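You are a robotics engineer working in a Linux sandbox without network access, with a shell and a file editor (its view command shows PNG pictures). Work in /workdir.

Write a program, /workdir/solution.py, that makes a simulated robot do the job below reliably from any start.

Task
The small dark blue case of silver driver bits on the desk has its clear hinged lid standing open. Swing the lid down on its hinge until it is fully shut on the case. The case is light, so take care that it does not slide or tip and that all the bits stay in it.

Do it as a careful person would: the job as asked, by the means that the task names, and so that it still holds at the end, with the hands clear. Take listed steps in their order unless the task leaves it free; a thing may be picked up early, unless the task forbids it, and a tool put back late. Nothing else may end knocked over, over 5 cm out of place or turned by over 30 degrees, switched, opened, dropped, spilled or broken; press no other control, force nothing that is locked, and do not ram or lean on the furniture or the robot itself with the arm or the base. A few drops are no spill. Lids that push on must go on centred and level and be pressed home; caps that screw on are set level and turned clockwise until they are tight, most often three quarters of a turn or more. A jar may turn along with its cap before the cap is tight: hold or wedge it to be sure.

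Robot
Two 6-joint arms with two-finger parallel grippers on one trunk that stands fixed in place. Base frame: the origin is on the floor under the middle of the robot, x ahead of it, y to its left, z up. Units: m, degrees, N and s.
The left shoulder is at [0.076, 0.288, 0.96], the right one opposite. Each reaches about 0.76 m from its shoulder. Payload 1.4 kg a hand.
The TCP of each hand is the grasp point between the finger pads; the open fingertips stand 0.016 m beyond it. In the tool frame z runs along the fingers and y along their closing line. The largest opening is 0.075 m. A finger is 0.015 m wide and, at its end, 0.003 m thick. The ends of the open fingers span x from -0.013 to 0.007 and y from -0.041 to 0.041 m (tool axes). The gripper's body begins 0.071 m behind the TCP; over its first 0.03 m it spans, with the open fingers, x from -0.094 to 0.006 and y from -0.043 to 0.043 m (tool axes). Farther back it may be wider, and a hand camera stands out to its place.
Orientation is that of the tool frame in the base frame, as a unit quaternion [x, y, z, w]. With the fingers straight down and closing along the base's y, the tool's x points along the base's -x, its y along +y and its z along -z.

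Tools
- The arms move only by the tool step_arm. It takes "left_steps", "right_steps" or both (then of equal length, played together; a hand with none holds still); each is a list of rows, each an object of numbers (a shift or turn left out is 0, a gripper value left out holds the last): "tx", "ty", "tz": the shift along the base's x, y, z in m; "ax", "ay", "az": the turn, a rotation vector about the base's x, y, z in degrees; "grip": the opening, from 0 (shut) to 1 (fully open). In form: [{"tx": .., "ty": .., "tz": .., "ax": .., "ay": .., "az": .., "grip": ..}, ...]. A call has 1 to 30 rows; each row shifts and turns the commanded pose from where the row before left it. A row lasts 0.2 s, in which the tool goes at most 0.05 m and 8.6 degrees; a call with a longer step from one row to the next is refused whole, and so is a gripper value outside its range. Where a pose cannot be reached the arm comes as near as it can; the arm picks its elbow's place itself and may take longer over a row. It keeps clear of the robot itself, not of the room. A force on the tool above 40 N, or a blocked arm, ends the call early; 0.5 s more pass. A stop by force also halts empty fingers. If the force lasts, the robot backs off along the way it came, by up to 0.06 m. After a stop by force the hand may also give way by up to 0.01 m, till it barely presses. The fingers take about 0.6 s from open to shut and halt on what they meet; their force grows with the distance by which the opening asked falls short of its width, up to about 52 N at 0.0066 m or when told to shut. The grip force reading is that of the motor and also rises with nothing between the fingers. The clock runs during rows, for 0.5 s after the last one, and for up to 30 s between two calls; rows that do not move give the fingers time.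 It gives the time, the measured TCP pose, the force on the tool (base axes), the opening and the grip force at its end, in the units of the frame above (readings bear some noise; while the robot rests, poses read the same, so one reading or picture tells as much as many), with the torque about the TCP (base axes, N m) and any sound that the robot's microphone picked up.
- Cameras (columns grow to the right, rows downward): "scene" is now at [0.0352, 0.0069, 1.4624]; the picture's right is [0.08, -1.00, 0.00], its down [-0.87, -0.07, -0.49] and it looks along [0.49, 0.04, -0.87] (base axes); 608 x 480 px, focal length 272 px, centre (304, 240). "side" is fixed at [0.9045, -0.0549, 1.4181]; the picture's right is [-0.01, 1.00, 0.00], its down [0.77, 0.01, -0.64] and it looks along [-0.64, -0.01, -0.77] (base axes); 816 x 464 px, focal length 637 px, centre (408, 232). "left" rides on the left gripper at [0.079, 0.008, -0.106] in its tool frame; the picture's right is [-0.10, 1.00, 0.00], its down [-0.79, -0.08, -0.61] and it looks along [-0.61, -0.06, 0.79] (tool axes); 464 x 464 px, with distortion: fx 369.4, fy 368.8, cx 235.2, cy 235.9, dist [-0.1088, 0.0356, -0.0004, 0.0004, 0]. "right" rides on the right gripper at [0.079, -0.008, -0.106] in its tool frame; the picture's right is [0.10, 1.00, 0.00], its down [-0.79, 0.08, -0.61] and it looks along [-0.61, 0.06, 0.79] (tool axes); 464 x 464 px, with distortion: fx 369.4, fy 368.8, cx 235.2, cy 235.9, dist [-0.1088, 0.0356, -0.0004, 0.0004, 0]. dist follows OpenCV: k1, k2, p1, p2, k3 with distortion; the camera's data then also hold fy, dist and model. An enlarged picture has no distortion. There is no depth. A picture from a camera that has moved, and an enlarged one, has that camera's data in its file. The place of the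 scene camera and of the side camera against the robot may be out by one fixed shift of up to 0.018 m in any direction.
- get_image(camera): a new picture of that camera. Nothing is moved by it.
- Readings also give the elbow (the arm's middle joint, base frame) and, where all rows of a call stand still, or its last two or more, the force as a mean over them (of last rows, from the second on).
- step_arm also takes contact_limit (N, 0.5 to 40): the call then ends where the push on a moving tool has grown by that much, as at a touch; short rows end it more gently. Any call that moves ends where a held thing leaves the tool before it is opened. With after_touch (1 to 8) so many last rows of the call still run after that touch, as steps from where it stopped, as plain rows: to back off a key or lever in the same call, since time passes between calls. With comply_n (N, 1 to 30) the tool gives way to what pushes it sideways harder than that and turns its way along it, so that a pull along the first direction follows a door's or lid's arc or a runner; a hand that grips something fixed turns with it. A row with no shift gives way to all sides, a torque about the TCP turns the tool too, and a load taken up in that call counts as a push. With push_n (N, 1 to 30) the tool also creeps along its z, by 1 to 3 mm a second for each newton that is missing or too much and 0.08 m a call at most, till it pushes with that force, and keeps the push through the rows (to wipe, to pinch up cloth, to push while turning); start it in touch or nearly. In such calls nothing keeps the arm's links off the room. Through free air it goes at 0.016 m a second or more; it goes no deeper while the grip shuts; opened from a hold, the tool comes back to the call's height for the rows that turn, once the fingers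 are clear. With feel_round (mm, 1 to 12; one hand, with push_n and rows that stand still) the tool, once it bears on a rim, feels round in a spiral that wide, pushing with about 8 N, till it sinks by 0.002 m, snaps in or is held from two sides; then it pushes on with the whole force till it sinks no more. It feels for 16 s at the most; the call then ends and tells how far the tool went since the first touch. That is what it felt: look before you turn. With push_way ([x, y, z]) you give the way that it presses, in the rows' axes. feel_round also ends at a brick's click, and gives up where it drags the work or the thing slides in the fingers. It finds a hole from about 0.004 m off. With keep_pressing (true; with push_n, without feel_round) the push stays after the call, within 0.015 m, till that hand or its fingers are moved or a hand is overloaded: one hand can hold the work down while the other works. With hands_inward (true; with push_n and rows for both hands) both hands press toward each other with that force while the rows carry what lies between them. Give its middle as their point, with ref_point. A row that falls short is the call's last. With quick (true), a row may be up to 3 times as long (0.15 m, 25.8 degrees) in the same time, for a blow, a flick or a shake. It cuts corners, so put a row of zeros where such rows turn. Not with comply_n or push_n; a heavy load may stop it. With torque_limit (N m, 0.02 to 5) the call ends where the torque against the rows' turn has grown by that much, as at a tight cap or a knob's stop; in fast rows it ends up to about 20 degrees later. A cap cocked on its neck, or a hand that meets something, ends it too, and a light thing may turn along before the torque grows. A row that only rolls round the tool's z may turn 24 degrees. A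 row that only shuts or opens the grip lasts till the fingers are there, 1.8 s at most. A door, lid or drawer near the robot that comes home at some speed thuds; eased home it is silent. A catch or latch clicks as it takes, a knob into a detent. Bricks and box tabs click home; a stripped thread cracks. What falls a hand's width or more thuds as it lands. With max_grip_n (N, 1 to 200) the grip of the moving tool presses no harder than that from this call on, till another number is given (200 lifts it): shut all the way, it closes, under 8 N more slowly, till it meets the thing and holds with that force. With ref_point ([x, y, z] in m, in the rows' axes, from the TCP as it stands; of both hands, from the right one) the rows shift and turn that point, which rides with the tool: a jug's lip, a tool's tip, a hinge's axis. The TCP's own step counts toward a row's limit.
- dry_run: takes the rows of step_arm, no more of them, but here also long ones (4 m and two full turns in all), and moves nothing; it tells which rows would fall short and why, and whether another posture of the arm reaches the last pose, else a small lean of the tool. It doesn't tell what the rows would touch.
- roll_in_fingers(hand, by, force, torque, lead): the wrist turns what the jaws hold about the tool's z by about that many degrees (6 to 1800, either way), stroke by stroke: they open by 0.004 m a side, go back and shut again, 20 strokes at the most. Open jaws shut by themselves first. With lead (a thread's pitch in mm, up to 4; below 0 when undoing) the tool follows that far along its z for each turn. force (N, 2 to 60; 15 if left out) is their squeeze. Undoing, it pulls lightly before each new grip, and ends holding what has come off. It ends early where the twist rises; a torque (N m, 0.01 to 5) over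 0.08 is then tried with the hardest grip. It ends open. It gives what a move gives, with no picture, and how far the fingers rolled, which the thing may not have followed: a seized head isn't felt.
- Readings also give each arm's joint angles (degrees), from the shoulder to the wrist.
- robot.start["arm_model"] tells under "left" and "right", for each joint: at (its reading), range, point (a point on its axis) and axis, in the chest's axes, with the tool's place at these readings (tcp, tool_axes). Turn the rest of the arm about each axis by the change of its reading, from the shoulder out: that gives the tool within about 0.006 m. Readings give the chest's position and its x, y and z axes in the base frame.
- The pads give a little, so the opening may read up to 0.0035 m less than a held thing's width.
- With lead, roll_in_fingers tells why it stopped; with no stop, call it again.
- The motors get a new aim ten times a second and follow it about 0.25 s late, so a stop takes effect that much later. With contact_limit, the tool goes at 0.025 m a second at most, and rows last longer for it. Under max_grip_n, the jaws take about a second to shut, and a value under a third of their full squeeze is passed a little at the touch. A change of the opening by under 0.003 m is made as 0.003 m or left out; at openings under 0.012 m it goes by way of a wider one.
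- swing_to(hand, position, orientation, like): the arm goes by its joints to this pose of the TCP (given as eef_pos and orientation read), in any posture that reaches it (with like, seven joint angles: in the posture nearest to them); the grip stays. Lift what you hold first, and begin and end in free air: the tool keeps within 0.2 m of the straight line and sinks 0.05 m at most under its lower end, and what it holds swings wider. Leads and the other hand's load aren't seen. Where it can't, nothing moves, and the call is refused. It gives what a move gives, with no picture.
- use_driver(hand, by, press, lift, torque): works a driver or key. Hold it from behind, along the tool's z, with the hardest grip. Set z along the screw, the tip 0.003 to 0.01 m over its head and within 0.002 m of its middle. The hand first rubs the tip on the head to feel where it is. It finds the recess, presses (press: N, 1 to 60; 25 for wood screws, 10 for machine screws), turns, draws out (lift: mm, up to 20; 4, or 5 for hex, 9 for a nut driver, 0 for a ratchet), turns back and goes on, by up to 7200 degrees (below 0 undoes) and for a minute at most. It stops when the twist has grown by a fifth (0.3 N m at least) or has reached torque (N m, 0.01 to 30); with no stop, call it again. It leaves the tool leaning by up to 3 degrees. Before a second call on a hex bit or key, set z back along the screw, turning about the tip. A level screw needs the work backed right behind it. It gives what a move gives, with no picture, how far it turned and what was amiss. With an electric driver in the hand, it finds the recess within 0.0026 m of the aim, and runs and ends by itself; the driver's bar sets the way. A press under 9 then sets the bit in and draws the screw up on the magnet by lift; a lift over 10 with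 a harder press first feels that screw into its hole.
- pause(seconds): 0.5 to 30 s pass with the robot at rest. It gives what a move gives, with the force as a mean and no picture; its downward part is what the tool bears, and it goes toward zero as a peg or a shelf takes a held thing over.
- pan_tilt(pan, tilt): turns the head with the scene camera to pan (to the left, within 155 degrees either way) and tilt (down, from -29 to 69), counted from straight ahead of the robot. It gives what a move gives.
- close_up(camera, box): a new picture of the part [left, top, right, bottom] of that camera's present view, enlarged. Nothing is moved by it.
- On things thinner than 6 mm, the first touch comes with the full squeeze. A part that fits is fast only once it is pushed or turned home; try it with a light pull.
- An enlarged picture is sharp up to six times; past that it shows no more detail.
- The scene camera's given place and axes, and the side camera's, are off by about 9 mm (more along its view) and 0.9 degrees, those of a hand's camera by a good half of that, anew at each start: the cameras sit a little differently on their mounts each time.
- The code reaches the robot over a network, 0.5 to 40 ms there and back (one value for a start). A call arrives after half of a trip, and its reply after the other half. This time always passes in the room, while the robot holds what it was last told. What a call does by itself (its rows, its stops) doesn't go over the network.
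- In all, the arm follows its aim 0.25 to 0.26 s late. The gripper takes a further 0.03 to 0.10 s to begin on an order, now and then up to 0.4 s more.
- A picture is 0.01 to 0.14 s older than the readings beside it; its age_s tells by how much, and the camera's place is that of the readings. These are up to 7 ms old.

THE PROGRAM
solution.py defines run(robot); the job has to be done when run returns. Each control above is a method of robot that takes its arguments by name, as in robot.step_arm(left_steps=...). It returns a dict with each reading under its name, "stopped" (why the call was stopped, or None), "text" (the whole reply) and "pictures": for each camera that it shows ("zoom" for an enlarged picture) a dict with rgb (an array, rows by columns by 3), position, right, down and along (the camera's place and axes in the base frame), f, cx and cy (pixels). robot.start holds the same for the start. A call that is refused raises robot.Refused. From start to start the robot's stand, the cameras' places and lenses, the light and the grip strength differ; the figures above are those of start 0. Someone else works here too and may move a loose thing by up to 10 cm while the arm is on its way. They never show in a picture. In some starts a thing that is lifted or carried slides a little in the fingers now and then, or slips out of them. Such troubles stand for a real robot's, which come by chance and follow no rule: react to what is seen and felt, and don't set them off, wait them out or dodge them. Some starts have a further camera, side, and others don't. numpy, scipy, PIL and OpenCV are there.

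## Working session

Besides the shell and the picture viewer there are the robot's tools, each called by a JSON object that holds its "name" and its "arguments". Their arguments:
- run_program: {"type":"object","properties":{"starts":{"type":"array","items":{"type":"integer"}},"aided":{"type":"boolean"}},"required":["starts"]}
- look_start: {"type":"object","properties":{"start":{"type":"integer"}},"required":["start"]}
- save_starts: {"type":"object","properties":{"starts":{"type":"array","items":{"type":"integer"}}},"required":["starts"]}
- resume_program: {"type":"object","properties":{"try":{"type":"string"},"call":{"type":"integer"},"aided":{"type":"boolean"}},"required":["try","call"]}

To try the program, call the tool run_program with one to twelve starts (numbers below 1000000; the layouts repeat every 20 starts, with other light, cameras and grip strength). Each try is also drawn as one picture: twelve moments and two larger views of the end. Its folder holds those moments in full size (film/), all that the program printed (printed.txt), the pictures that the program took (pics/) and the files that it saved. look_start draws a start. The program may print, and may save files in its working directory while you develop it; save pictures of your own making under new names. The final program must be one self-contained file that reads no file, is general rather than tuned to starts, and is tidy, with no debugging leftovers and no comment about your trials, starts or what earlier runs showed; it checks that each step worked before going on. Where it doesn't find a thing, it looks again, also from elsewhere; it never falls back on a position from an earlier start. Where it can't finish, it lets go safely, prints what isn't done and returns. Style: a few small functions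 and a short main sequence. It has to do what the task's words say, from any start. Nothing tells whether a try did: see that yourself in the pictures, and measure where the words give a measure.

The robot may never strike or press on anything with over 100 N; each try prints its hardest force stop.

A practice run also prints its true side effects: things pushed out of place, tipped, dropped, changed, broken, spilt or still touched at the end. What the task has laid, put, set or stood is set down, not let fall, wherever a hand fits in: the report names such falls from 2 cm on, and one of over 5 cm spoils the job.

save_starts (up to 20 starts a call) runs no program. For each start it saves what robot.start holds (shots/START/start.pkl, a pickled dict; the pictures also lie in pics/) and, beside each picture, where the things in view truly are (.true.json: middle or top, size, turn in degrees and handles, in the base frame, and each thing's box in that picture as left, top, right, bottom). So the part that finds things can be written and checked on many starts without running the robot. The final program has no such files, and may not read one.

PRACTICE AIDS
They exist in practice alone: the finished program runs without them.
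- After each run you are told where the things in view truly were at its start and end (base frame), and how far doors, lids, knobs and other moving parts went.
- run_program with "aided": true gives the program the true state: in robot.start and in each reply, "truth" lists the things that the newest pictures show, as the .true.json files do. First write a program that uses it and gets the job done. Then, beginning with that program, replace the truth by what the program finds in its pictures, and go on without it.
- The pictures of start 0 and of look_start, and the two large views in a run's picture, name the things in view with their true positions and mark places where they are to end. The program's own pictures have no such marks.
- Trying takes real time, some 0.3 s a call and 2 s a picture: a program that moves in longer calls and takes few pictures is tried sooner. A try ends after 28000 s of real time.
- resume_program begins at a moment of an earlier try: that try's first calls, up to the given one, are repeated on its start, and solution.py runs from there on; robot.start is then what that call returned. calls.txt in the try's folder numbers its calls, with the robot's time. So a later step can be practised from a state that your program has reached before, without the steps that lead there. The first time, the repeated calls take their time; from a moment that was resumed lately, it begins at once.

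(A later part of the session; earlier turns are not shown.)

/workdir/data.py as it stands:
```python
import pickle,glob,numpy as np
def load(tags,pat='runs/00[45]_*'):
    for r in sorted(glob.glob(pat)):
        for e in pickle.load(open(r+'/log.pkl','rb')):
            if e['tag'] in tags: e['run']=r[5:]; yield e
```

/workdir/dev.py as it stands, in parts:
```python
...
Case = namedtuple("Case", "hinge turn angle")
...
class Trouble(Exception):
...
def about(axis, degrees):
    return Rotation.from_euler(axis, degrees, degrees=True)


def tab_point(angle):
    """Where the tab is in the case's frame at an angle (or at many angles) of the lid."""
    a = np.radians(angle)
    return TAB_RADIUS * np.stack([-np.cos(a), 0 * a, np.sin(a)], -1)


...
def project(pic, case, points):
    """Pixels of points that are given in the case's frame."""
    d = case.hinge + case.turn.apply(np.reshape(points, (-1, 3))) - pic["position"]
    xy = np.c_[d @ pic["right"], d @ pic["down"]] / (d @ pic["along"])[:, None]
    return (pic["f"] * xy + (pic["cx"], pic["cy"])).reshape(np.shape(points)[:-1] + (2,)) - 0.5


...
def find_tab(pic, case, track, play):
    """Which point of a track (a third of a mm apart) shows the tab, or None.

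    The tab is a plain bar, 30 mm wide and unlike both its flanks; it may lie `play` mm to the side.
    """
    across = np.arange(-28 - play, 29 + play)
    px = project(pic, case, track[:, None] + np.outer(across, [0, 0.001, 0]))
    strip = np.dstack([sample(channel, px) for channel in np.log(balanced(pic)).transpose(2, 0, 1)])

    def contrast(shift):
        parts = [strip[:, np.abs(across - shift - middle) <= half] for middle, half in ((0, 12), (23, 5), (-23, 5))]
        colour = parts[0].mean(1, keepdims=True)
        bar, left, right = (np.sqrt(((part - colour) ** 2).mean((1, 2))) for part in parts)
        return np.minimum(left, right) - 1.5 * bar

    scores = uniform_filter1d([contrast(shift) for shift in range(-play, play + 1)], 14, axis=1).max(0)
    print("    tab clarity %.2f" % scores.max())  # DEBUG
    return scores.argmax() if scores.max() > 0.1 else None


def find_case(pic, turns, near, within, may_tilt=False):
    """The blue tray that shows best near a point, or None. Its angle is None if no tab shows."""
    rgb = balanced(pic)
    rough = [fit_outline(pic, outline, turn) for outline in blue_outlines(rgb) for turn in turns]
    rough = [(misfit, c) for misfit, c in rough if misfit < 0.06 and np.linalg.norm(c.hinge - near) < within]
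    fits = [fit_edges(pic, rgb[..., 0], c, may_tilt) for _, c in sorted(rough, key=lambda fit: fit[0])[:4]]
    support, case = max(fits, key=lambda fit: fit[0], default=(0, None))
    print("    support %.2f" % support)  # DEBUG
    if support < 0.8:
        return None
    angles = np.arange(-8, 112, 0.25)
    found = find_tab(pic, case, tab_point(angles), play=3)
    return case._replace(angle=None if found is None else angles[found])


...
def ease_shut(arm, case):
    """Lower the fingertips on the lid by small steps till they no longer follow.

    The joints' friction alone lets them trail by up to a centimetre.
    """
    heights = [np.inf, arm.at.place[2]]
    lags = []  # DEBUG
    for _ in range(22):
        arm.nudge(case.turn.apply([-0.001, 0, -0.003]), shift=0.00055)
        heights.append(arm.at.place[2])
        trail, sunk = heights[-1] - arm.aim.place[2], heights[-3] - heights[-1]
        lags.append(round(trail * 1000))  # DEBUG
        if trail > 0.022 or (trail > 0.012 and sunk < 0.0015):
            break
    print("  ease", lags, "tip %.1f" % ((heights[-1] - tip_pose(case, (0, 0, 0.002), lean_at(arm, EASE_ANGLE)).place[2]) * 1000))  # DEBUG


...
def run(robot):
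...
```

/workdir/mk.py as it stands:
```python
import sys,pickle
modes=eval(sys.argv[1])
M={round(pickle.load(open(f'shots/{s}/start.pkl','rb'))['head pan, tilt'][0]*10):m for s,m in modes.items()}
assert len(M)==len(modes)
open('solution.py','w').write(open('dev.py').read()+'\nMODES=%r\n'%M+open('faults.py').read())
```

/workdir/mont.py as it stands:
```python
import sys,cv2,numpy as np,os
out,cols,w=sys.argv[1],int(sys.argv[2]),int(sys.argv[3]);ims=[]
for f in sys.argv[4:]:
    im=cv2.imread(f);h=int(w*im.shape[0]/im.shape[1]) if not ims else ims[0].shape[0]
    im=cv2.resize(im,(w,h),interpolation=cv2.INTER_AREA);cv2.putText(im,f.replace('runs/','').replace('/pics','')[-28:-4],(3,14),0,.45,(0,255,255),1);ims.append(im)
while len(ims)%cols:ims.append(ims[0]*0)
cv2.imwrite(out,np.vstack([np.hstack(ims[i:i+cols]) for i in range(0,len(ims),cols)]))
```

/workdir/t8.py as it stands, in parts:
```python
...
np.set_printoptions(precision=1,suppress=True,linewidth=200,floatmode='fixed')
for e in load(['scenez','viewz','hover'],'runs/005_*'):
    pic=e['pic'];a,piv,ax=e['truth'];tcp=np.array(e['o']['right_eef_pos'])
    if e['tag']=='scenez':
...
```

{"name": "run_program", "arguments": {"starts": [6,9,10,12,13], "aided": true}}

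```text
start 6: the program ran to its end; ended at 63 s after 45 calls; force stops 0; side effects: none; picture: runs/008_start6/film.png
truly, at the start (base frame, m): driver bit case lid middle [0.581, -0.012, 0.808], turned to 75.0 degrees (shut 0.0, open 100.0); purple cordless drill chuck middle [0.498, -0.337, 0.943], turned to -0.0 degrees (shut 0.0, open 360.0); purple cordless drill trigger middle [0.504, -0.404, 0.901], slid to -0.0 (shut 0.0, open 0.008); black tape roll middle [0.564, -0.236, 0.765], turned 180.0 degrees; heat shrink sleeve middle [0.495, 0.183, 0.752], turned -88.0 degrees; heat shrink sleeve middle [0.503, 0.113, 0.752], turned -114.0 degrees; purple cordless drill middle [0.505, -0.422, 0.883], turned -175.0 degrees; size ten driver bit middle [0.565, -0.066, 0.756], turned 13.0 degrees; heat shrink sleeve middle [0.515, 0.186, 0.752], turned -92.0 degrees; heat shrink sleeve middle [0.523, 0.116, 0.752], turned -118.0 degrees; size nine driver bit middle [0.566, -0.055, 0.756], turned 15.0 degrees; size eight driver bit middle [0.562, -0.045, 0.756], turned 14.0 degrees; size seven driver bit middle [0.557, -0.035, 0.756], turned 13.0 degrees; size six driver bit middle [0.558, -0.023, 0.756], turned 15.0 degrees; driver bit case middle [0.555, -0.018, 0.76], turned -76.0 degrees; size five driver bit middle [0.554, -0.013, 0.756], turned 14.0 degrees
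truly, at the end (base frame, m): driver bit case lid middle [0.554, -0.018, 0.772], turned to -0.0 degrees (shut 0.0, open 100.0); purple cordless drill chuck middle [0.498, -0.337, 0.943], turned to -0.0 degrees (shut 0.0, open 360.0); purple cordless drill trigger middle [0.504, -0.404, 0.901], slid to -0.0 (shut 0.0, open 0.008); purple cordless drill direction switch middle [0.507, -0.444, 0.975], turned to 20.0 degrees (shut -20.0, open 20.0); purple cordless drill middle [0.505, -0.422, 0.883], turned -175.0 degrees; heat shrink sleeve middle [0.495, 0.183, 0.752], turned -88.0 degrees; black storage tote middle [0.55, 0.395, 0.835], turned -177.0 degrees; heat shrink sleeve middle [0.515, 0.186, 0.752], turned -92.0 degrees; drill battery pack middle [0.505, -0.419, 0.772], turned -175.0 degrees; heat shrink sleeve middle [0.535, 0.189, 0.752], turned -96.0 degrees; heat shrink sleeve middle [0.503, 0.113, 0.752], turned -114.0 degrees; black tape roll middle [0.564, -0.236, 0.765], turned 180.0 degrees; steel drive cage middle [0.55, 0.395, 0.774], turned -175.0 degrees; heat shrink sleeve middle [0.555, 0.192, 0.752], turned -100.0 degrees; heat shrink sleeve middle [0.523, 0.116, 0.752], turned -118.0 degrees; heat shrink sleeve middle [0.543, 0.119, 0.752], turned -122.0 degrees
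truly, parts that move: driver bit case lid turns from 0 (shut) to 100 (open) degrees: 75 at the start, -0 to 75 on the way, -0 at the end; purple cordless drill chuck turns from 0 (shut) to 360 (open) degrees: -0 at the start, -0 to -0 on the way, -0 at the end; purple cordless drill trigger slides from 0 (shut) to 8 (open) mm: -0 at the start, -0 to -0 on the way, -0 at the end; purple cordless drill direction switch turns from -20 (shut) to 20 (open) degrees: 20 at the start, 20 to 20 on the way, 20 at the end
MODE -86 {'head': (0.07, 0.07)}
    support 1.00
    tab clarity 0.50
  head [ 0.5882 -0.0054  0.7464] [ 0.  0. 14.] 76.5
  arm left 8
    support 0.75
    support 0.68
   true angle 75.0
    support 1.00
    tab clarity 0.49
  head [ 0.5884 -0.0055  0.7462] [ 0.   0.  13.9] 76.5
  arm right 0
    support 1.00
    tab clarity 1.26
  hand [ 0.6044 -0.0045  0.7669] [-2.1  1.6  1.1] 74.5
   true angle 75.0
  arm right 0
    tab clarity 1.22
  hover 0.0
  ease [-6, -3, -2, -1, 1, 2, 5, 6, 8, 11, 14] tip 2.6
    support 1.00
    tab clarity 0.28
  hand [ 0.6004 -0.0015  0.7708] [-2.1  1.6  1. ] 0.0
   true angle -0.0
The lid is shut.

start 9: the program ran to its end; ended at 52 s after 33 calls; force stops 0; side effects: none; picture: runs/008_start9/film.png
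truly, at the start (base frame, m): driver bit case lid middle [0.581, 0.038, 0.808], turned to 75.0 degrees (shut 0.0, open 100.0); heat shrink sleeve middle [0.495, 0.233, 0.752], turned -88.0 degrees; heat shrink sleeve middle [0.503, 0.163, 0.752], turned -114.0 degrees; heat shrink sleeve middle [0.515, 0.236, 0.752], turned -92.0 degrees; purple cordless drill chuck middle [0.498, -0.287, 0.943], turned to -0.0 degrees (shut 0.0, open 360.0); heat shrink sleeve middle [0.523, 0.166, 0.752], turned -118.0 degrees; heat shrink sleeve middle [0.535, 0.239, 0.752], turned -96.0 degrees; heat shrink sleeve middle [0.543, 0.169, 0.752], turned -122.0 degrees; heat shrink sleeve middle [0.555, 0.242, 0.752], turned -100.0 degrees; heat shrink sleeve middle [0.563, 0.172, 0.752], turned -126.0 degrees; black test lead middle [0.572, 0.197, 0.752]; heat shrink sleeve middle [0.575, 0.245, 0.752], turned -104.0 degrees; size one driver bit middle [0.541, 0.079, 0.756], turned 13.0 degrees; size two driver bit middle [0.546, 0.069, 0.756], turned 14.0 degrees; size three driver bit middle [0.55, 0.059, 0.756], turned 15.0 degrees; size four driver bit middle [0.549, 0.047, 0.756], turned 13.0 degrees
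truly, at the end (base frame, m): driver bit case lid middle [0.555, 0.032, 0.772], turned to -0.0 degrees (shut 0.0, open 100.0); purple cordless drill chuck middle [0.498, -0.287, 0.943], turned to -0.0 degrees (shut 0.0, open 360.0); purple cordless drill trigger middle [0.504, -0.354, 0.901], slid to -0.0 (shut 0.0, open 0.008); purple cordless drill middle [0.505, -0.372, 0.883], turned -175.0 degrees; heat shrink sleeve middle [0.495, 0.233, 0.752], turned -88.0 degrees; drill battery pack middle [0.505, -0.369, 0.772], turned -175.0 degrees; heat shrink sleeve middle [0.515, 0.236, 0.752], turned -92.0 degrees; heat shrink sleeve middle [0.503, 0.163, 0.752], turned -114.0 degrees; heat shrink sleeve middle [0.535, 0.239, 0.752], turned -96.0 degrees; heat shrink sleeve middle [0.523, 0.166, 0.752], turned -118.0 degrees; black storage tote middle [0.55, 0.445, 0.835], turned -177.0 degrees; heat shrink sleeve middle [0.555, 0.242, 0.752], turned -100.0 degrees; heat shrink sleeve middle [0.543, 0.169, 0.752], turned -122.0 degrees; black tape roll middle [0.564, -0.186, 0.765], turned 180.0 degrees; heat shrink sleeve middle [0.575, 0.245, 0.752], turned -104.0 degrees; heat shrink sleeve middle [0.563, 0.172, 0.752], turned -126.0 degrees
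truly, parts that move: driver bit case lid turns from 0 (shut) to 100 (open) degrees: 75 at the start, -0 to 75 on the way, -0 at the end; purple cordless drill chuck turns from 0 (shut) to 360 (open) degrees: -0 at the start, -0 to -0 on the way, -0 at the end; purple cordless drill trigger slides from 0 (shut) to 8 (open) mm: -0 at the start, -0 to -0 on the way, -0 at the end
MODE 38 {'hand': [(0.035, 0), (0, 0.04), (-0.03, 0)]}
    support 1.00
    tab clarity 0.55
  head [0.5975 0.037  0.7636] [ 0.   0.  13.8] 75.25
  arm left 0
    support 1.00
    tab clarity 1.23
  hand [0.5924 0.0375 0.7724] [ 1.1  2.1 -0.6] 74.75
   true angle 75.0
  arm left 0
    tab clarity 0.30
  hover 7.3
  heard thud
  ease [-6, -6, -5, -4, -4, -2, -1, 2, 4, 7, 10, 13] tip -1.7
    support 0.99
    tab clarity 0.31
  hand [0.5884 0.0345 0.7739] [ 1.1  2.1 -0.6] -0.25
   true angle -0.0
The lid is shut.

start 10: the program ran to its end; ended at 87 s after 71 calls; force stops 0; side effects: none; picture: runs/008_start10/film.png
truly, at the start (base frame, m): driver bit case lid middle [0.581, -0.012, 0.808], turned to 75.0 degrees (shut 0.0, open 100.0); purple cordless drill chuck middle [0.498, -0.337, 0.943], turned to -0.0 degrees (shut 0.0, open 360.0); purple cordless drill trigger middle [0.504, -0.404, 0.901], slid to -0.0 (shut 0.0, open 0.008); purple cordless drill middle [0.505, -0.422, 0.883], turned -175.0 degrees; black tape roll middle [0.564, -0.236, 0.765], turned 180.0 degrees; heat shrink sleeve middle [0.503, 0.113, 0.752], turned -114.0 degrees; heat shrink sleeve middle [0.495, 0.183, 0.752], turned -88.0 degrees; size ten driver bit middle [0.565, -0.066, 0.756], turned 13.0 degrees; drill battery pack middle [0.505, -0.419, 0.772], turned -175.0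 degrees; heat shrink sleeve middle [0.523, 0.116, 0.752], turned -118.0 degrees; size nine driver bit middle [0.566, -0.055, 0.756], turned 15.0 degrees; heat shrink sleeve middle [0.515, 0.186, 0.752], turned -92.0 degrees; size eight driver bit middle [0.562, -0.045, 0.756], turned 14.0 degrees; size seven driver bit middle [0.557, -0.035, 0.756], turned 13.0 degrees; size six driver bit middle [0.558, -0.023, 0.756], turned 15.0 degrees; driver bit case middle [0.555, -0.018, 0.76], turned -76.0 degrees
truly, at the end (base frame, m): driver bit case lid middle [0.555, -0.018, 0.772], turned to -0.0 degrees (shut 0.0, open 100.0); purple cordless drill chuck middle [0.498, -0.337, 0.943], turned to -0.0 degrees (shut 0.0, open 360.0); purple cordless drill trigger middle [0.504, -0.404, 0.901], slid to -0.0 (shut 0.0, open 0.008); purple cordless drill middle [0.505, -0.422, 0.883], turned -175.0 degrees; heat shrink sleeve middle [0.495, 0.183, 0.752], turned -88.0 degrees; black storage tote middle [0.55, 0.395, 0.835], turned -177.0 degrees; heat shrink sleeve middle [0.515, 0.186, 0.752], turned -92.0 degrees; drill battery pack middle [0.505, -0.419, 0.772], turned -175.0 degrees; heat shrink sleeve middle [0.535, 0.189, 0.752], turned -96.0 degrees; heat shrink sleeve middle [0.503, 0.113, 0.752], turned -114.0 degrees; black tape roll middle [0.564, -0.236, 0.765], turned 180.0 degrees; heat shrink sleeve middle [0.555, 0.192, 0.752], turned -100.0 degrees; steel drive cage middle [0.55, 0.395, 0.774], turned -175.0 degrees; heat shrink sleeve middle [0.523, 0.116, 0.752], turned -118.0 degrees; heat shrink sleeve middle [0.543, 0.119, 0.752], turned -122.0 degrees; heat shrink sleeve middle [0.575, 0.195, 0.752], turned -104.0 degrees
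truly, parts that move: driver bit case lid turns from 0 (shut) to 100 (open) degrees: 75 at the start, -0 to 75 on the way, -0 at the end; purple cordless drill chuck turns from 0 (shut) to 360 (open) degrees: -0 at the start, -0 to -0 on the way, -0 at the end; purple cordless drill trigger slides from 0 (shut) to 8 (open) mm: -0 at the start, -0 to -0 on the way, -0 at the end
MODE 79 {'ajar': [55, 35, 18, 8, 2]}
    support 0.97
    tab clarity 0.48
  head [0.5916 0.0092 0.7722] [ 0.   0.  13.6] 76.25
  arm right 0
    support 1.00
    tab clarity 1.18
  hand [5.934e-01 6.000e-04 7.825e-01] [ 2.8 -1.2 -1.9] 74.5
   true angle 75.0
  arm right 0
    tab clarity 1.19
  hover -1.3
    support 1.00
    tab clarity 0.53
  hand [0.5922 0.0025 0.7832] [ 2.8 -1.2 -1.6] 50.25
   true angle 50.9
  arm right 0
    tab clarity 0.78
  hover -0.3
    support 0.97
    tab clarity 0.18
  hand [0.5915 0.002  0.7835] [ 2.8 -1.2 -1.6] 24.0
   true angle 24.9
  arm right 0
    tab clarity 0.20
  hover -0.3
    support 0.96
    tab clarity 0.13
  hand [0.591  0.0015 0.7825] [ 2.8 -1.2 -1.7] 24.0
   true angle 24.9
  arm right 0
    tab clarity 0.19
  hover 0.7
    support 0.99
    tab clarity 0.31
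  hand [0.5916 0.0026 0.7844] [ 2.8 -1.2 -1.7] 14.0
   true angle 14.9
  arm right 0
    tab clarity 0.22
  hover -2.0
    support 0.90
    tab clarity 0.36
  hand [0.5903 0.0022 0.7857] [ 2.8 -1.2 -1.7] 6.75
   true angle 7.9
  arm right 0
    tab clarity 0.31
  hover -2.7
  heard thud
  ease [5, 8, 8, 6, 7, 9, 8, 9, 8, 9, 12, 14] tip -0.0
    support 1.00
    tab clarity 0.30
  hand [0.5907 0.0032 0.7853] [ 2.8 -1.2 -1.8] -0.25
   true angle -0.0
The lid is shut.

start 12: the program ran to its end; ended at 53 s after 33 calls; force stops 0; side effects: none; picture: runs/008_start12/film.png
truly, at the start (base frame, m): driver bit case lid middle [0.581, 0.038, 0.808], turned to 75.0 degrees (shut 0.0, open 100.0); purple cordless drill chuck middle [0.498, -0.286, 0.943], turned to -0.0 degrees (shut 0.0, open 360.0); heat shrink sleeve middle [0.503, 0.163, 0.752], turned -114.0 degrees; heat shrink sleeve middle [0.495, 0.233, 0.752], turned -88.0 degrees; heat shrink sleeve middle [0.523, 0.166, 0.752], turned -118.0 degrees; heat shrink sleeve middle [0.515, 0.236, 0.752], turned -92.0 degrees; size one driver bit middle [0.541, 0.079, 0.756], turned 13.0 degrees; heat shrink sleeve middle [0.543, 0.169, 0.752], turned -122.0 degrees; size two driver bit middle [0.546, 0.069, 0.756], turned 14.0 degrees; purple cordless drill trigger middle [0.504, -0.354, 0.901], slid to -0.0 (shut 0.0, open 0.008); black tape roll middle [0.564, -0.186, 0.765], turned 180.0 degrees; heat shrink sleeve middle [0.535, 0.239, 0.752], turned -96.0 degrees; size three driver bit middle [0.55, 0.059, 0.756], turned 15.0 degrees; size four driver bit middle [0.549, 0.047, 0.756], turned 13.0 degrees; size ten driver bit middle [0.565, -0.016, 0.756], turned 13.0 degrees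; heat shrink sleeve middle [0.563, 0.172, 0.752], turned -126.0 degrees
truly, at the end (base frame, m): driver bit case lid middle [0.555, 0.032, 0.772], turned to -0.0 degrees (shut 0.0, open 100.0); purple cordless drill chuck middle [0.498, -0.286, 0.943], turned to -0.0 degrees (shut 0.0, open 360.0); purple cordless drill trigger middle [0.504, -0.354, 0.901], slid to -0.0 (shut 0.0, open 0.008); purple cordless drill middle [0.506, -0.371, 0.883], turned -175.0 degrees; heat shrink sleeve middle [0.495, 0.233, 0.752], turned -88.0 degrees; drill battery pack middle [0.505, -0.368, 0.772], turned -175.0 degrees; heat shrink sleeve middle [0.515, 0.236, 0.752], turned -92.0 degrees; heat shrink sleeve middle [0.503, 0.163, 0.752], turned -114.0 degrees; heat shrink sleeve middle [0.535, 0.239, 0.752], turned -96.0 degrees; heat shrink sleeve middle [0.523, 0.166, 0.752], turned -118.0 degrees; black storage tote middle [0.55, 0.445, 0.835], turned -177.0 degrees; heat shrink sleeve middle [0.555, 0.242, 0.752], turned -100.0 degrees; heat shrink sleeve middle [0.543, 0.169, 0.752], turned -122.0 degrees; black tape roll middle [0.564, -0.186, 0.765], turned 180.0 degrees; heat shrink sleeve middle [0.575, 0.245, 0.752], turned -104.0 degrees; heat shrink sleeve middle [0.563, 0.172, 0.752], turned -126.0 degrees
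truly, parts that move: driver bit case lid turns from 0 (shut) to 100 (open) degrees: 75 at the start, -0 to 75 on the way, -0 at the end; purple cordless drill chuck turns from 0 (shut) to 360 (open) degrees: -0 at the start, -0 to -0 on the way, -0 at the end; purple cordless drill trigger slides from 0 (shut) to 8 (open) mm: -0 at the start, -0 to -0 on the way, -0 at the end
MODE 123 {'arm': 'left'}
    support 1.00
    tab clarity 0.50
  head [0.5803 0.0387 0.7606] [ 0.   0.  14.6] 76.75
  arm left 0
    support 1.00
    tab clarity 1.34
  hand [0.6112 0.0437 0.7756] [-1.7  0.6 -0.7] 74.75
   true angle 75.0
  arm left 0
    tab clarity 1.36
  hover 0.3
  heard thud
  ease [-7, -5, -4, -5, -4, -3, -2, 1, 4, 6, 9, 12, 15] tip -2.3
    support 1.00
    tab clarity 0.25
  hand [0.6076 0.0411 0.7772] [-1.7  0.6 -1. ] -0.25
   true angle -0.0
The lid is shut.

start 13: the program ran to its end; ended at 49 s after 31 calls; force stops 0; side effects: none; picture: runs/008_start13/film.png
truly, at the start (base frame, m): driver bit case lid middle [0.581, -0.012, 0.808], turned to 75.0 degrees (shut 0.0, open 100.0); purple cordless drill chuck middle [0.498, -0.337, 0.943], turned to -0.0 degrees (shut 0.0, open 360.0); heat shrink sleeve middle [0.495, 0.183, 0.752], turned -88.0 degrees; heat shrink sleeve middle [0.503, 0.113, 0.752], turned -114.0 degrees; heat shrink sleeve middle [0.515, 0.186, 0.752], turned -92.0 degrees; heat shrink sleeve middle [0.523, 0.116, 0.752], turned -118.0 degrees; heat shrink sleeve middle [0.535, 0.189, 0.752], turned -96.0 degrees; heat shrink sleeve middle [0.543, 0.119, 0.752], turned -122.0 degrees; size one driver bit middle [0.541, 0.029, 0.756], turned 13.0 degrees; heat shrink sleeve middle [0.555, 0.192, 0.752],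 turned -100.0 degrees; heat shrink sleeve middle [0.563, 0.122, 0.752], turned -126.0 degrees; size two driver bit middle [0.546, 0.019, 0.756], turned 14.0 degrees; purple cordless drill trigger middle [0.504, -0.404, 0.901], slid to -0.0 (shut 0.0, open 0.008); black test lead middle [0.572, 0.147, 0.752]; size three driver bit middle [0.55, 0.009, 0.756], turned 15.0 degrees; size four driver bit middle [0.549, -0.003, 0.756], turned 13.0 degrees
truly, at the end (base frame, m): driver bit case lid middle [0.554, -0.018, 0.772], turned to -0.0 degrees (shut 0.0, open 100.0); purple cordless drill chuck middle [0.498, -0.337, 0.943], turned to -0.0 degrees (shut 0.0, open 360.0); purple cordless drill trigger middle [0.504, -0.404, 0.901], slid to -0.0 (shut 0.0, open 0.008); purple cordless drill middle [0.505, -0.422, 0.883], turned -175.0 degrees; heat shrink sleeve middle [0.495, 0.183, 0.752], turned -88.0 degrees; black storage tote middle [0.55, 0.395, 0.835], turned -177.0 degrees; heat shrink sleeve middle [0.515, 0.186, 0.752], turned -92.0 degrees; drill battery pack middle [0.505, -0.419, 0.772], turned -175.0 degrees; heat shrink sleeve middle [0.535, 0.189, 0.752], turned -96.0 degrees; heat shrink sleeve middle [0.503, 0.113, 0.752], turned -114.0 degrees; black tape roll middle [0.564, -0.236, 0.765], turned 180.0 degrees; heat shrink sleeve middle [0.555, 0.192, 0.752], turned -100.0 degrees; heat shrink sleeve middle [0.523, 0.116, 0.752], turned -118.0 degrees; steel drive cage middle [0.55, 0.395, 0.774], turned -175.0 degrees; heat shrink sleeve middle [0.543, 0.119, 0.752], turned -122.0 degrees; heat shrink sleeve middle [0.575, 0.195, 0.752], turned -104.0 degrees
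truly, parts that move: driver bit case lid turns from 0 (shut) to 100 (open) degrees: 75 at the start, -0 to 75 on the way, -0 at the end; purple cordless drill chuck turns from 0 (shut) to 360 (open) degrees: -0 at the start, -0 to -0 on the way, -0 at the end; purple cordless drill trigger slides from 0 (shut) to 8 (open) mm: -0 at the start, -0 to -0 on the way, -0 at the end
MODE 19 {'stretch': 24}
    support 1.00
    tab clarity 0.44
  head [ 6.154e-01 -2.000e-04  7.572e-01] [ 0.   0.  13.9] 76.25
  arm right 0
    support 1.00
    tab clarity 1.27
  hand [ 0.6005 -0.0084  0.7698] [ 2.5  1.9 -1.8] 74.5
   true angle 75.0
  arm right 0
    tab clarity 0.41
  hover 3.7
  heard thud
  ease [1, 1, 3, 5, 8, 9, 8, 8, 9, 12, 15] tip 3.3
    support 1.00
    tab clarity 0.27
  hand [ 0.5967 -0.006   0.7729] [ 2.5  1.9 -2. ] -0.25
   true angle -0.0
The lid is shut.
```

```bash
cd /workdir && ls runs/008_start9/pics runs/008_start13/pics runs/008_start6/pics | grep -E 'zoom.png|:' | tr '\n' ' '; python3 - <<'E'
import glob,subprocess
z=lambda r:sorted(glob.glob(f'runs/008_start{r}/pics/*_zoom.png'))
subprocess.run(['python3','mont.py','b.png','4','400',z(9)[1],z(9)[2],z(13)[2],z(12)[2],z(6)[1],z(6)[2],z(10)[6],z(10)[12]])
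E
```

```text
runs/008_start13/pics: 005_zoom.png 010_zoom.png 014_zoom.png 035_zoom.png runs/008_start6/pics: 005_zoom.png 013_zoom.png 015_zoom.png 021_zoom.png 026_zoom.png 030_zoom.png 051_zoom.png runs/008_start9/pics: 005_zoom.png 011_zoom.png 015_zoom.png 037_zoom.png 
```

View /workdir/b.png

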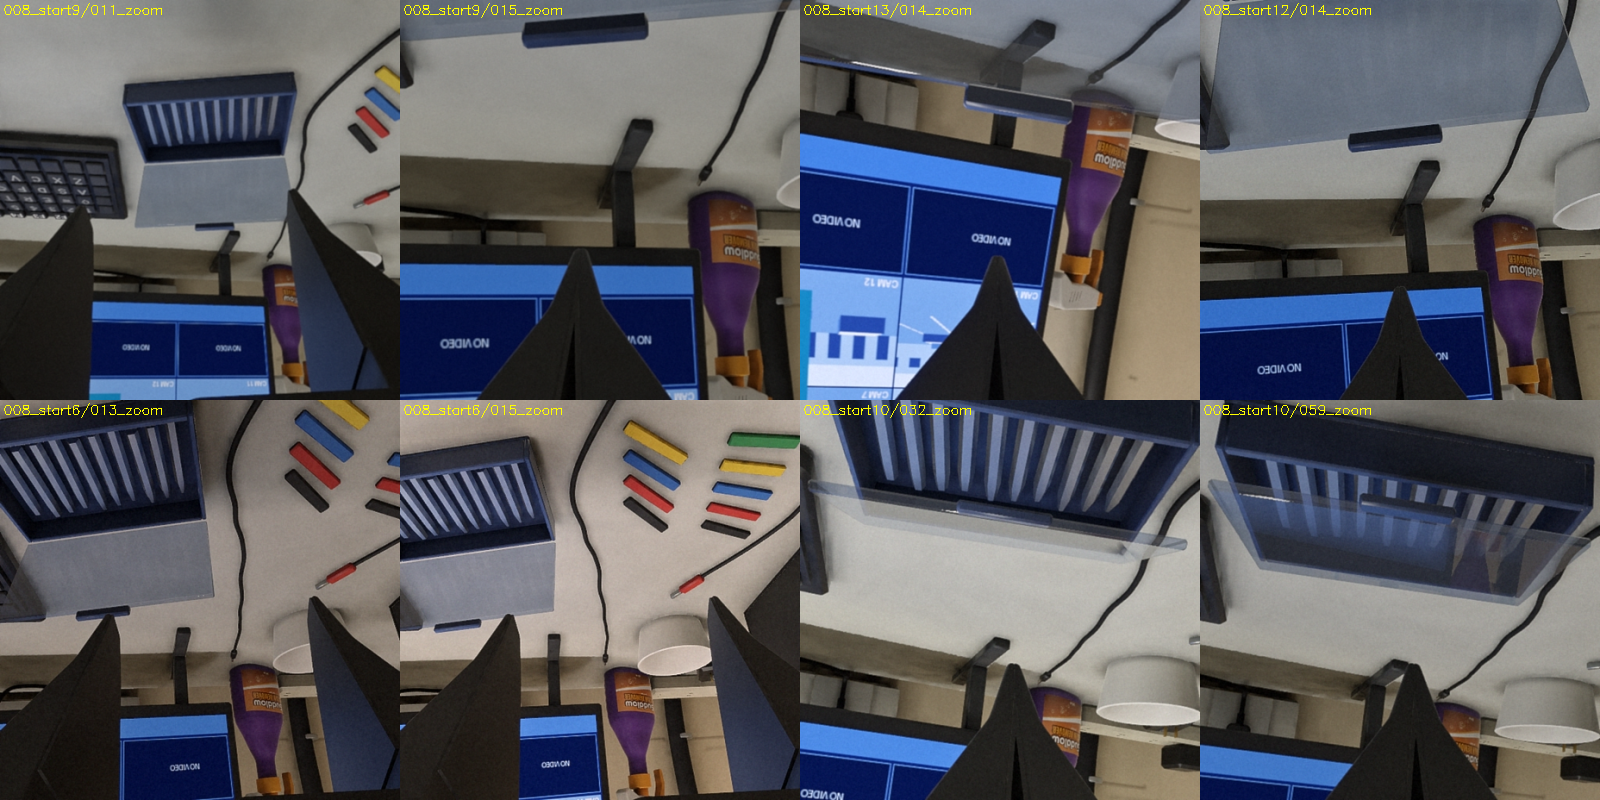

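```bash
cd /workdir && cat > t10.py <<'E'
import types,numpy as np
from data import load
s=open('dev.py').read()
s=s.replace('''    print("    tab clarity %.2f" % scores.max())  # DEBUG''','''    j=scores.argmax();S=uniform_filter1d([contrast(shift) for shift in range(-play, play + 1)], 14, axis=1);sh=S[:,j].argmax()-play
    c=strip[max(j-7,0):j+7, np.abs(across-sh)<=12].mean(1);b=c[:,2]-c[:,0]
    OUT.append('clar %.2f blue mean %.2f min %.2f max %.2f'%(scores.max(),b.mean(),b.min(),b.max()))''')
m=types.ModuleType('m');m.OUT=[];exec(s,m.__dict__);m.print=lambda *a:None
for e in load(['scenez','viewz','hover','highz'],'runs/005_*'):
    pic=e['pic'];a,piv,ax=e['truth'];tcp=np.array(e['o']['right_eef_pos'])
    if e['tag']=='scenez': head=m.find_case(pic,[m.about('z',y) for y in (-60,0,60)],np.array([0,0,.96]),1.0)
    elif e['tag']=='hover':
        seen=m.Case(tcp+E.apply(lev-tcp),E*head.turn,None)
        m.find_tab(pic,seen,m.tab_point(a)+np.outer(np.linspace(-.02,.02,121),[0,0,1]),15)
    else:
        if e['tag']=='viewz': c=first=m.find_case(pic,[head.turn],head.hinge,.15,True)
        else: c=m.find_case(pic,[first.turn],head.hinge,.15)
        E=c.turn*head.turn.inv();lev=tcp+E.inv().apply(c.hinge-tcp)
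    print(e['run'],e['tag'],a,m.OUT[-1])
E
python3 t10.py | sort -k2,3; cat runs/008_start9/pics/015_zoom.json
```

```text
005_start11 highz -0.0 clar 0.22 blue mean 0.58 min 0.50 max 0.62
005_start2 highz -0.0 clar 0.25 blue mean 0.63 min 0.55 max 0.67
005_start4 highz -0.0 clar 0.18 blue mean 0.61 min 0.53 max 0.66
005_start5 highz -0.0 clar 0.24 blue mean 0.61 min 0.55 max 0.64
005_start7 highz -0.0 clar 0.18 blue mean 0.60 min 0.52 max 0.65
005_start8 highz -0.0 clar 0.23 blue mean 0.62 min 0.55 max 0.65
005_start5 highz 12.1 clar 0.33 blue mean 0.54 min 0.43 max 0.66
005_start11 highz 19.8 clar 0.22 blue mean 0.42 min 0.35 max 0.51
005_start4 highz 41.9 clar 0.55 blue mean 0.40 min 0.16 max 0.54
005_start2 highz 46.7 clar 0.70 blue mean 0.47 min 0.26 max 0.59
005_start8 highz 58.6 clar 0.88 blue mean 0.36 min 0.17 max 0.53
005_start7 highz 9.8 clar 0.35 blue mean 0.54 min 0.42 max 0.67
005_start11 hover 75.0 clar 1.10 blue mean 0.40 min 0.32 max 0.52
005_start2 hover 75.0 clar 1.24 blue mean 0.40 min 0.31 max 0.53
005_start4 hover 75.0 clar 1.22 blue mean 0.30 min 0.19 max 0.41
005_start5 hover 75.0 clar 1.23 blue mean 0.28 min 0.22 max 0.41
005_start7 hover 75.0 clar 1.25 blue mean 0.32 min 0.21 max 0.44
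005_start8 hover 75.0 clar 1.22 blue mean 0.41 min 0.32 max 0.52
005_start11 scenez 75.0 clar 0.51 blue mean 0.33 min 0.25 max 0.38
005_start2 scenez 75.0 clar 0.55 blue mean 0.36 min 0.25 max 0.43
005_start4 scenez 75.0 clar 0.60 blue mean 0.40 min 0.28 max 0.49
005_start5 scenez 75.0 clar 0.48 blue mean 0.33 min 0.22 max 0.40
005_start7 scenez 75.0 clar 0.59 blue mean 0.39 min 0.27 max 0.47
005_start8 scenez 75.0 clar 0.48 blue mean 0.34 min 0.24 max 0.40
005_start11 viewz 75.0 clar 1.24 blue mean 0.43 min 0.27 max 0.49
005_start2 viewz 75.0 clar 1.39 blue mean 0.46 min 0.31 max 0.53
005_start4 viewz 75.0 clar 1.28 blue mean 0.47 min 0.33 max 0.52
005_start5 viewz 75.0 clar 1.38 blue mean 0.45 min 0.30 max 0.52
005_start7 viewz 75.0 clar 1.30 blue mean 0.48 min 0.33 max 0.54
005_start8 viewz 75.0 clar 1.37 blue mean 0.44 min 0.31 max 0.51
{"position": [0.4677, 0.0144, 0.9236], "right": [-0.1718, 0.983, 0.0652], "down": [0.1444, -0.0403, 0.9886], "along": [0.9745, 0.1793, -0.135], "f": 540.1, "cx": 237.2, "cy": 366.8, "age_s": 0.114}
```

```bash
cd /workdir && python3 - <<'E'
s=open('dev.py').read()
s=s.replace('''    The tab is a plain bar, 30 mm wide and unlike both its flanks; it may lie `play` mm to the side.''','''    The tab is a plain blue bar, 30 mm wide and unlike both its flanks; it may lie `play` mm aside.''')
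s=s.replace('''        return np.minimum(left, right) - 1.5 * bar
''','''        return (np.minimum(left, right) - 1.5 * bar) * (colour[:, 0, 2] - colour[:, 0, 0] > 0.12)
''')
s=s.replace("scores.max() > 0.1 else","scores.max() > 0.08 else")
s=s.replace('shift=0.00055','shift=0.0011')
open('dev.py','w').write(s)
E
cat > t11.py <<'E'
import types,numpy as np,glob,json,cv2
s=open('dev.py').read()
m=types.ModuleType('m');exec(s,m.__dict__);OUT=[];m.print=lambda *a:OUT.append(' '.join(map(str,a)).strip())
def rd(f):
    p={k:np.array(v) if isinstance(v,list) else v for k,v in json.load(open(f[:-3]+'json')).items()};p['rgb']=cv2.imread(f)[...,::-1].copy();return p
T=[m.about('z',y) for y in (-60,0,60)];ims=[]
rng=np.random.default_rng(0)
for r in sorted(glob.glob('runs/00[678]_*')):
    p=rd(sorted(glob.glob(r+'/pics/*_zoom.png'))[0])
    c=m.find_case(p,T,[0,0,.96],1.)
    px=m.project(p,c,np.r_[m.TRAY_CORNERS,m.tab_point(75)+[[0,.062,0],[0,-.062,0]]])
    mask=np.zeros(p['rgb'].shape[:2],np.uint8);cv2.fillConvexPoly(mask,cv2.convexHull(px.round().astype(np.int32)),255)
    empty=cv2.inpaint(p['rgb'],cv2.dilate(mask,np.ones((9,9))),3,cv2.INPAINT_TELEA)
    OUT.clear();m.find_case(dict(p,rgb=empty),T,[0,0,.96],1.);line=r[5:]+' empty '+str(OUT)+' moved'
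    tray=np.zeros_like(mask);cv2.fillConvexPoly(tray,cv2.convexHull((px[:8]*16).round().astype(np.int32)),255,cv2.LINE_AA,4)
    for d in ([0,-.05],[.02,-.08],[0,.07],[0,.1],[.08,0],[-.08,0],[.06,-.04],[.05,.06]):
        c2=c._replace(hinge=c.hinge+[*d,0]);px2=m.project(p,c2,m.TRAY_CORNERS)
        H=cv2.findHomography(px[:8],px2)[0]
        w=cv2.warpPerspective(p['rgb'],H,mask.shape[::-1]);a=cv2.warpPerspective(tray,H,mask.shape[::-1])[...,None]/255
        im=(w*a+empty*(1-a)).astype(np.uint8)
        OUT.clear();f=m.find_case(dict(p,rgb=im),T,[0,0,.96],1.)
        line+=' %s/%s'%(OUT[0][8:],'--' if f is None else round(np.linalg.norm(f.hinge-c2.hinge)*1000))
        if r.endswith('22'): ims.append(cv2.resize(im[...,::-1],None,fx=.65,fy=.65))
    print(line)
cv2.imwrite('a.png',np.vstack([np.hstack(ims[:4]),np.hstack(ims[4:])]))
E
python3 t11.py
```

```text
006_start20 empty ['support 0.44'] moved 1.00/8 0.96/17 0.91/1 0.96/10 0.94/15 1.00/5 0.95/17 1.00/1
006_start21 empty ['support 0.25'] moved 1.00/6 0.96/14 0.95/1 0.96/2 1.00/7 1.00/7 0.94/18 0.99/1
007_start22 empty ['support 0.50'] moved 0.99/5 0.99/13 0.91/1 0.96/12 1.00/9 1.00/7 0.95/16 1.00/3
007_start23 empty ['support 0.23'] moved 1.00/6 0.99/14 0.93/4 1.00/12 0.97/14 1.00/8 0.96/17 1.00/3
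007_start25 empty ['support 0.29'] moved 0.99/4 0.99/13 0.95/4 1.00/5 1.00/6 1.00/8 0.95/16 1.00/2
007_start27 empty ['support 0.42'] moved 1.00/6 0.99/14 0.91/1 0.97/10 1.00/8 1.00/7 0.95/18 1.00/3
008_start10 empty ['support 0.44'] moved 0.97/5 0.99/13 0.95/2 0.99/6 1.00/7 1.00/7 0.95/17 1.00/1
008_start12 empty ['support 0.39'] moved 1.00/5 0.99/12 0.94/3 0.99/4 1.00/5 1.00/8 0.95/17 0.99/2
008_start13 empty ['support 0.39'] moved 1.00/5 0.99/12 0.99/2 1.00/9 1.00/8 1.00/8 0.95/17 1.00/2
008_start6 empty ['support 0.42'] moved 0.97/4 0.99/12 0.93/1 0.97/10 1.00/6 1.00/8 0.95/16 0.99/2
008_start9 empty ['support 0.44'] moved 1.00/5 0.99/11 0.94/2 0.96/4 1.00/6 1.00/8 0.95/14 0.99/2
```

View /workdir/a.png

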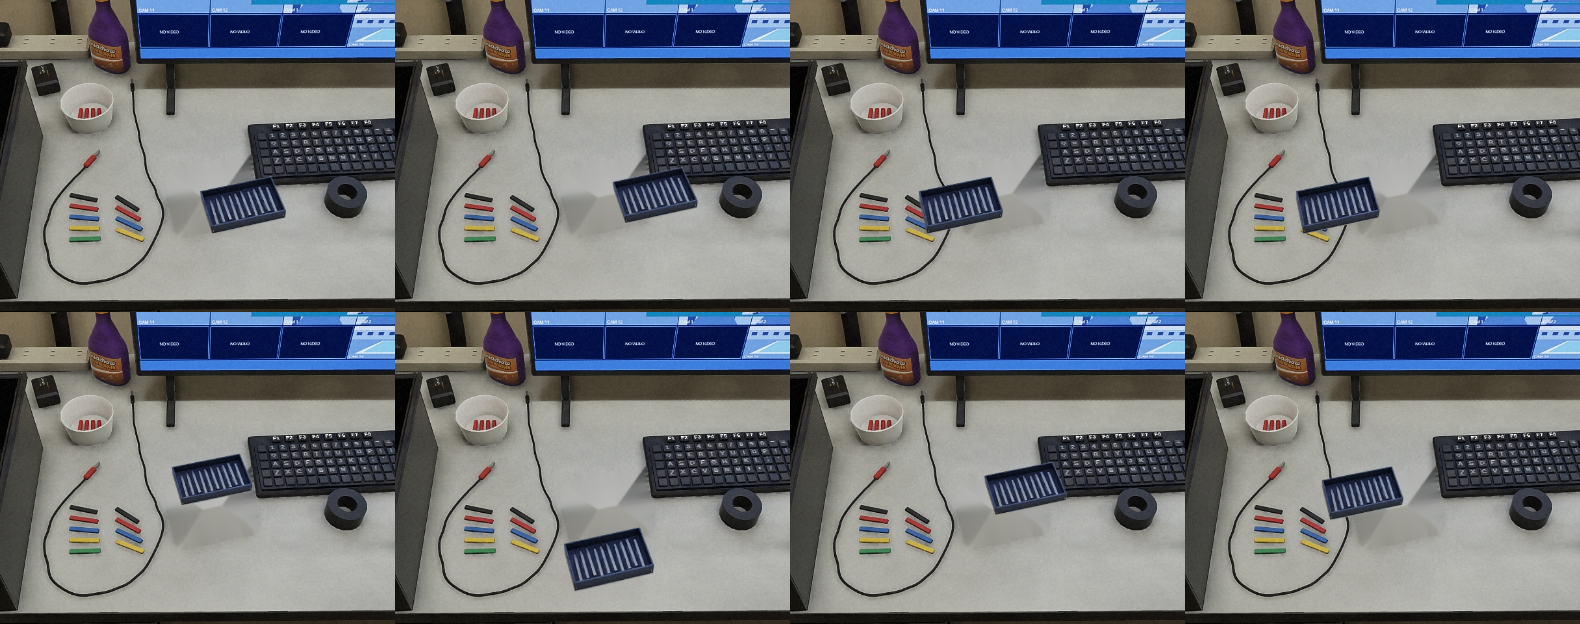

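```bash
cd /workdir && sed -i 's/support < 0.8:/support < 0.75:/' dev.py && python3 mk.py "{9:{'hand':[(0.035,0),(0,0.04),(-0.03,0)]},14:{'hand':[(-0.08,0.02),(0.02,-0.06),(0.05,0.05),(-0.02,0)]},15:{'head':(-0.05,-0.08)}}"
```

```text
(no output)
```

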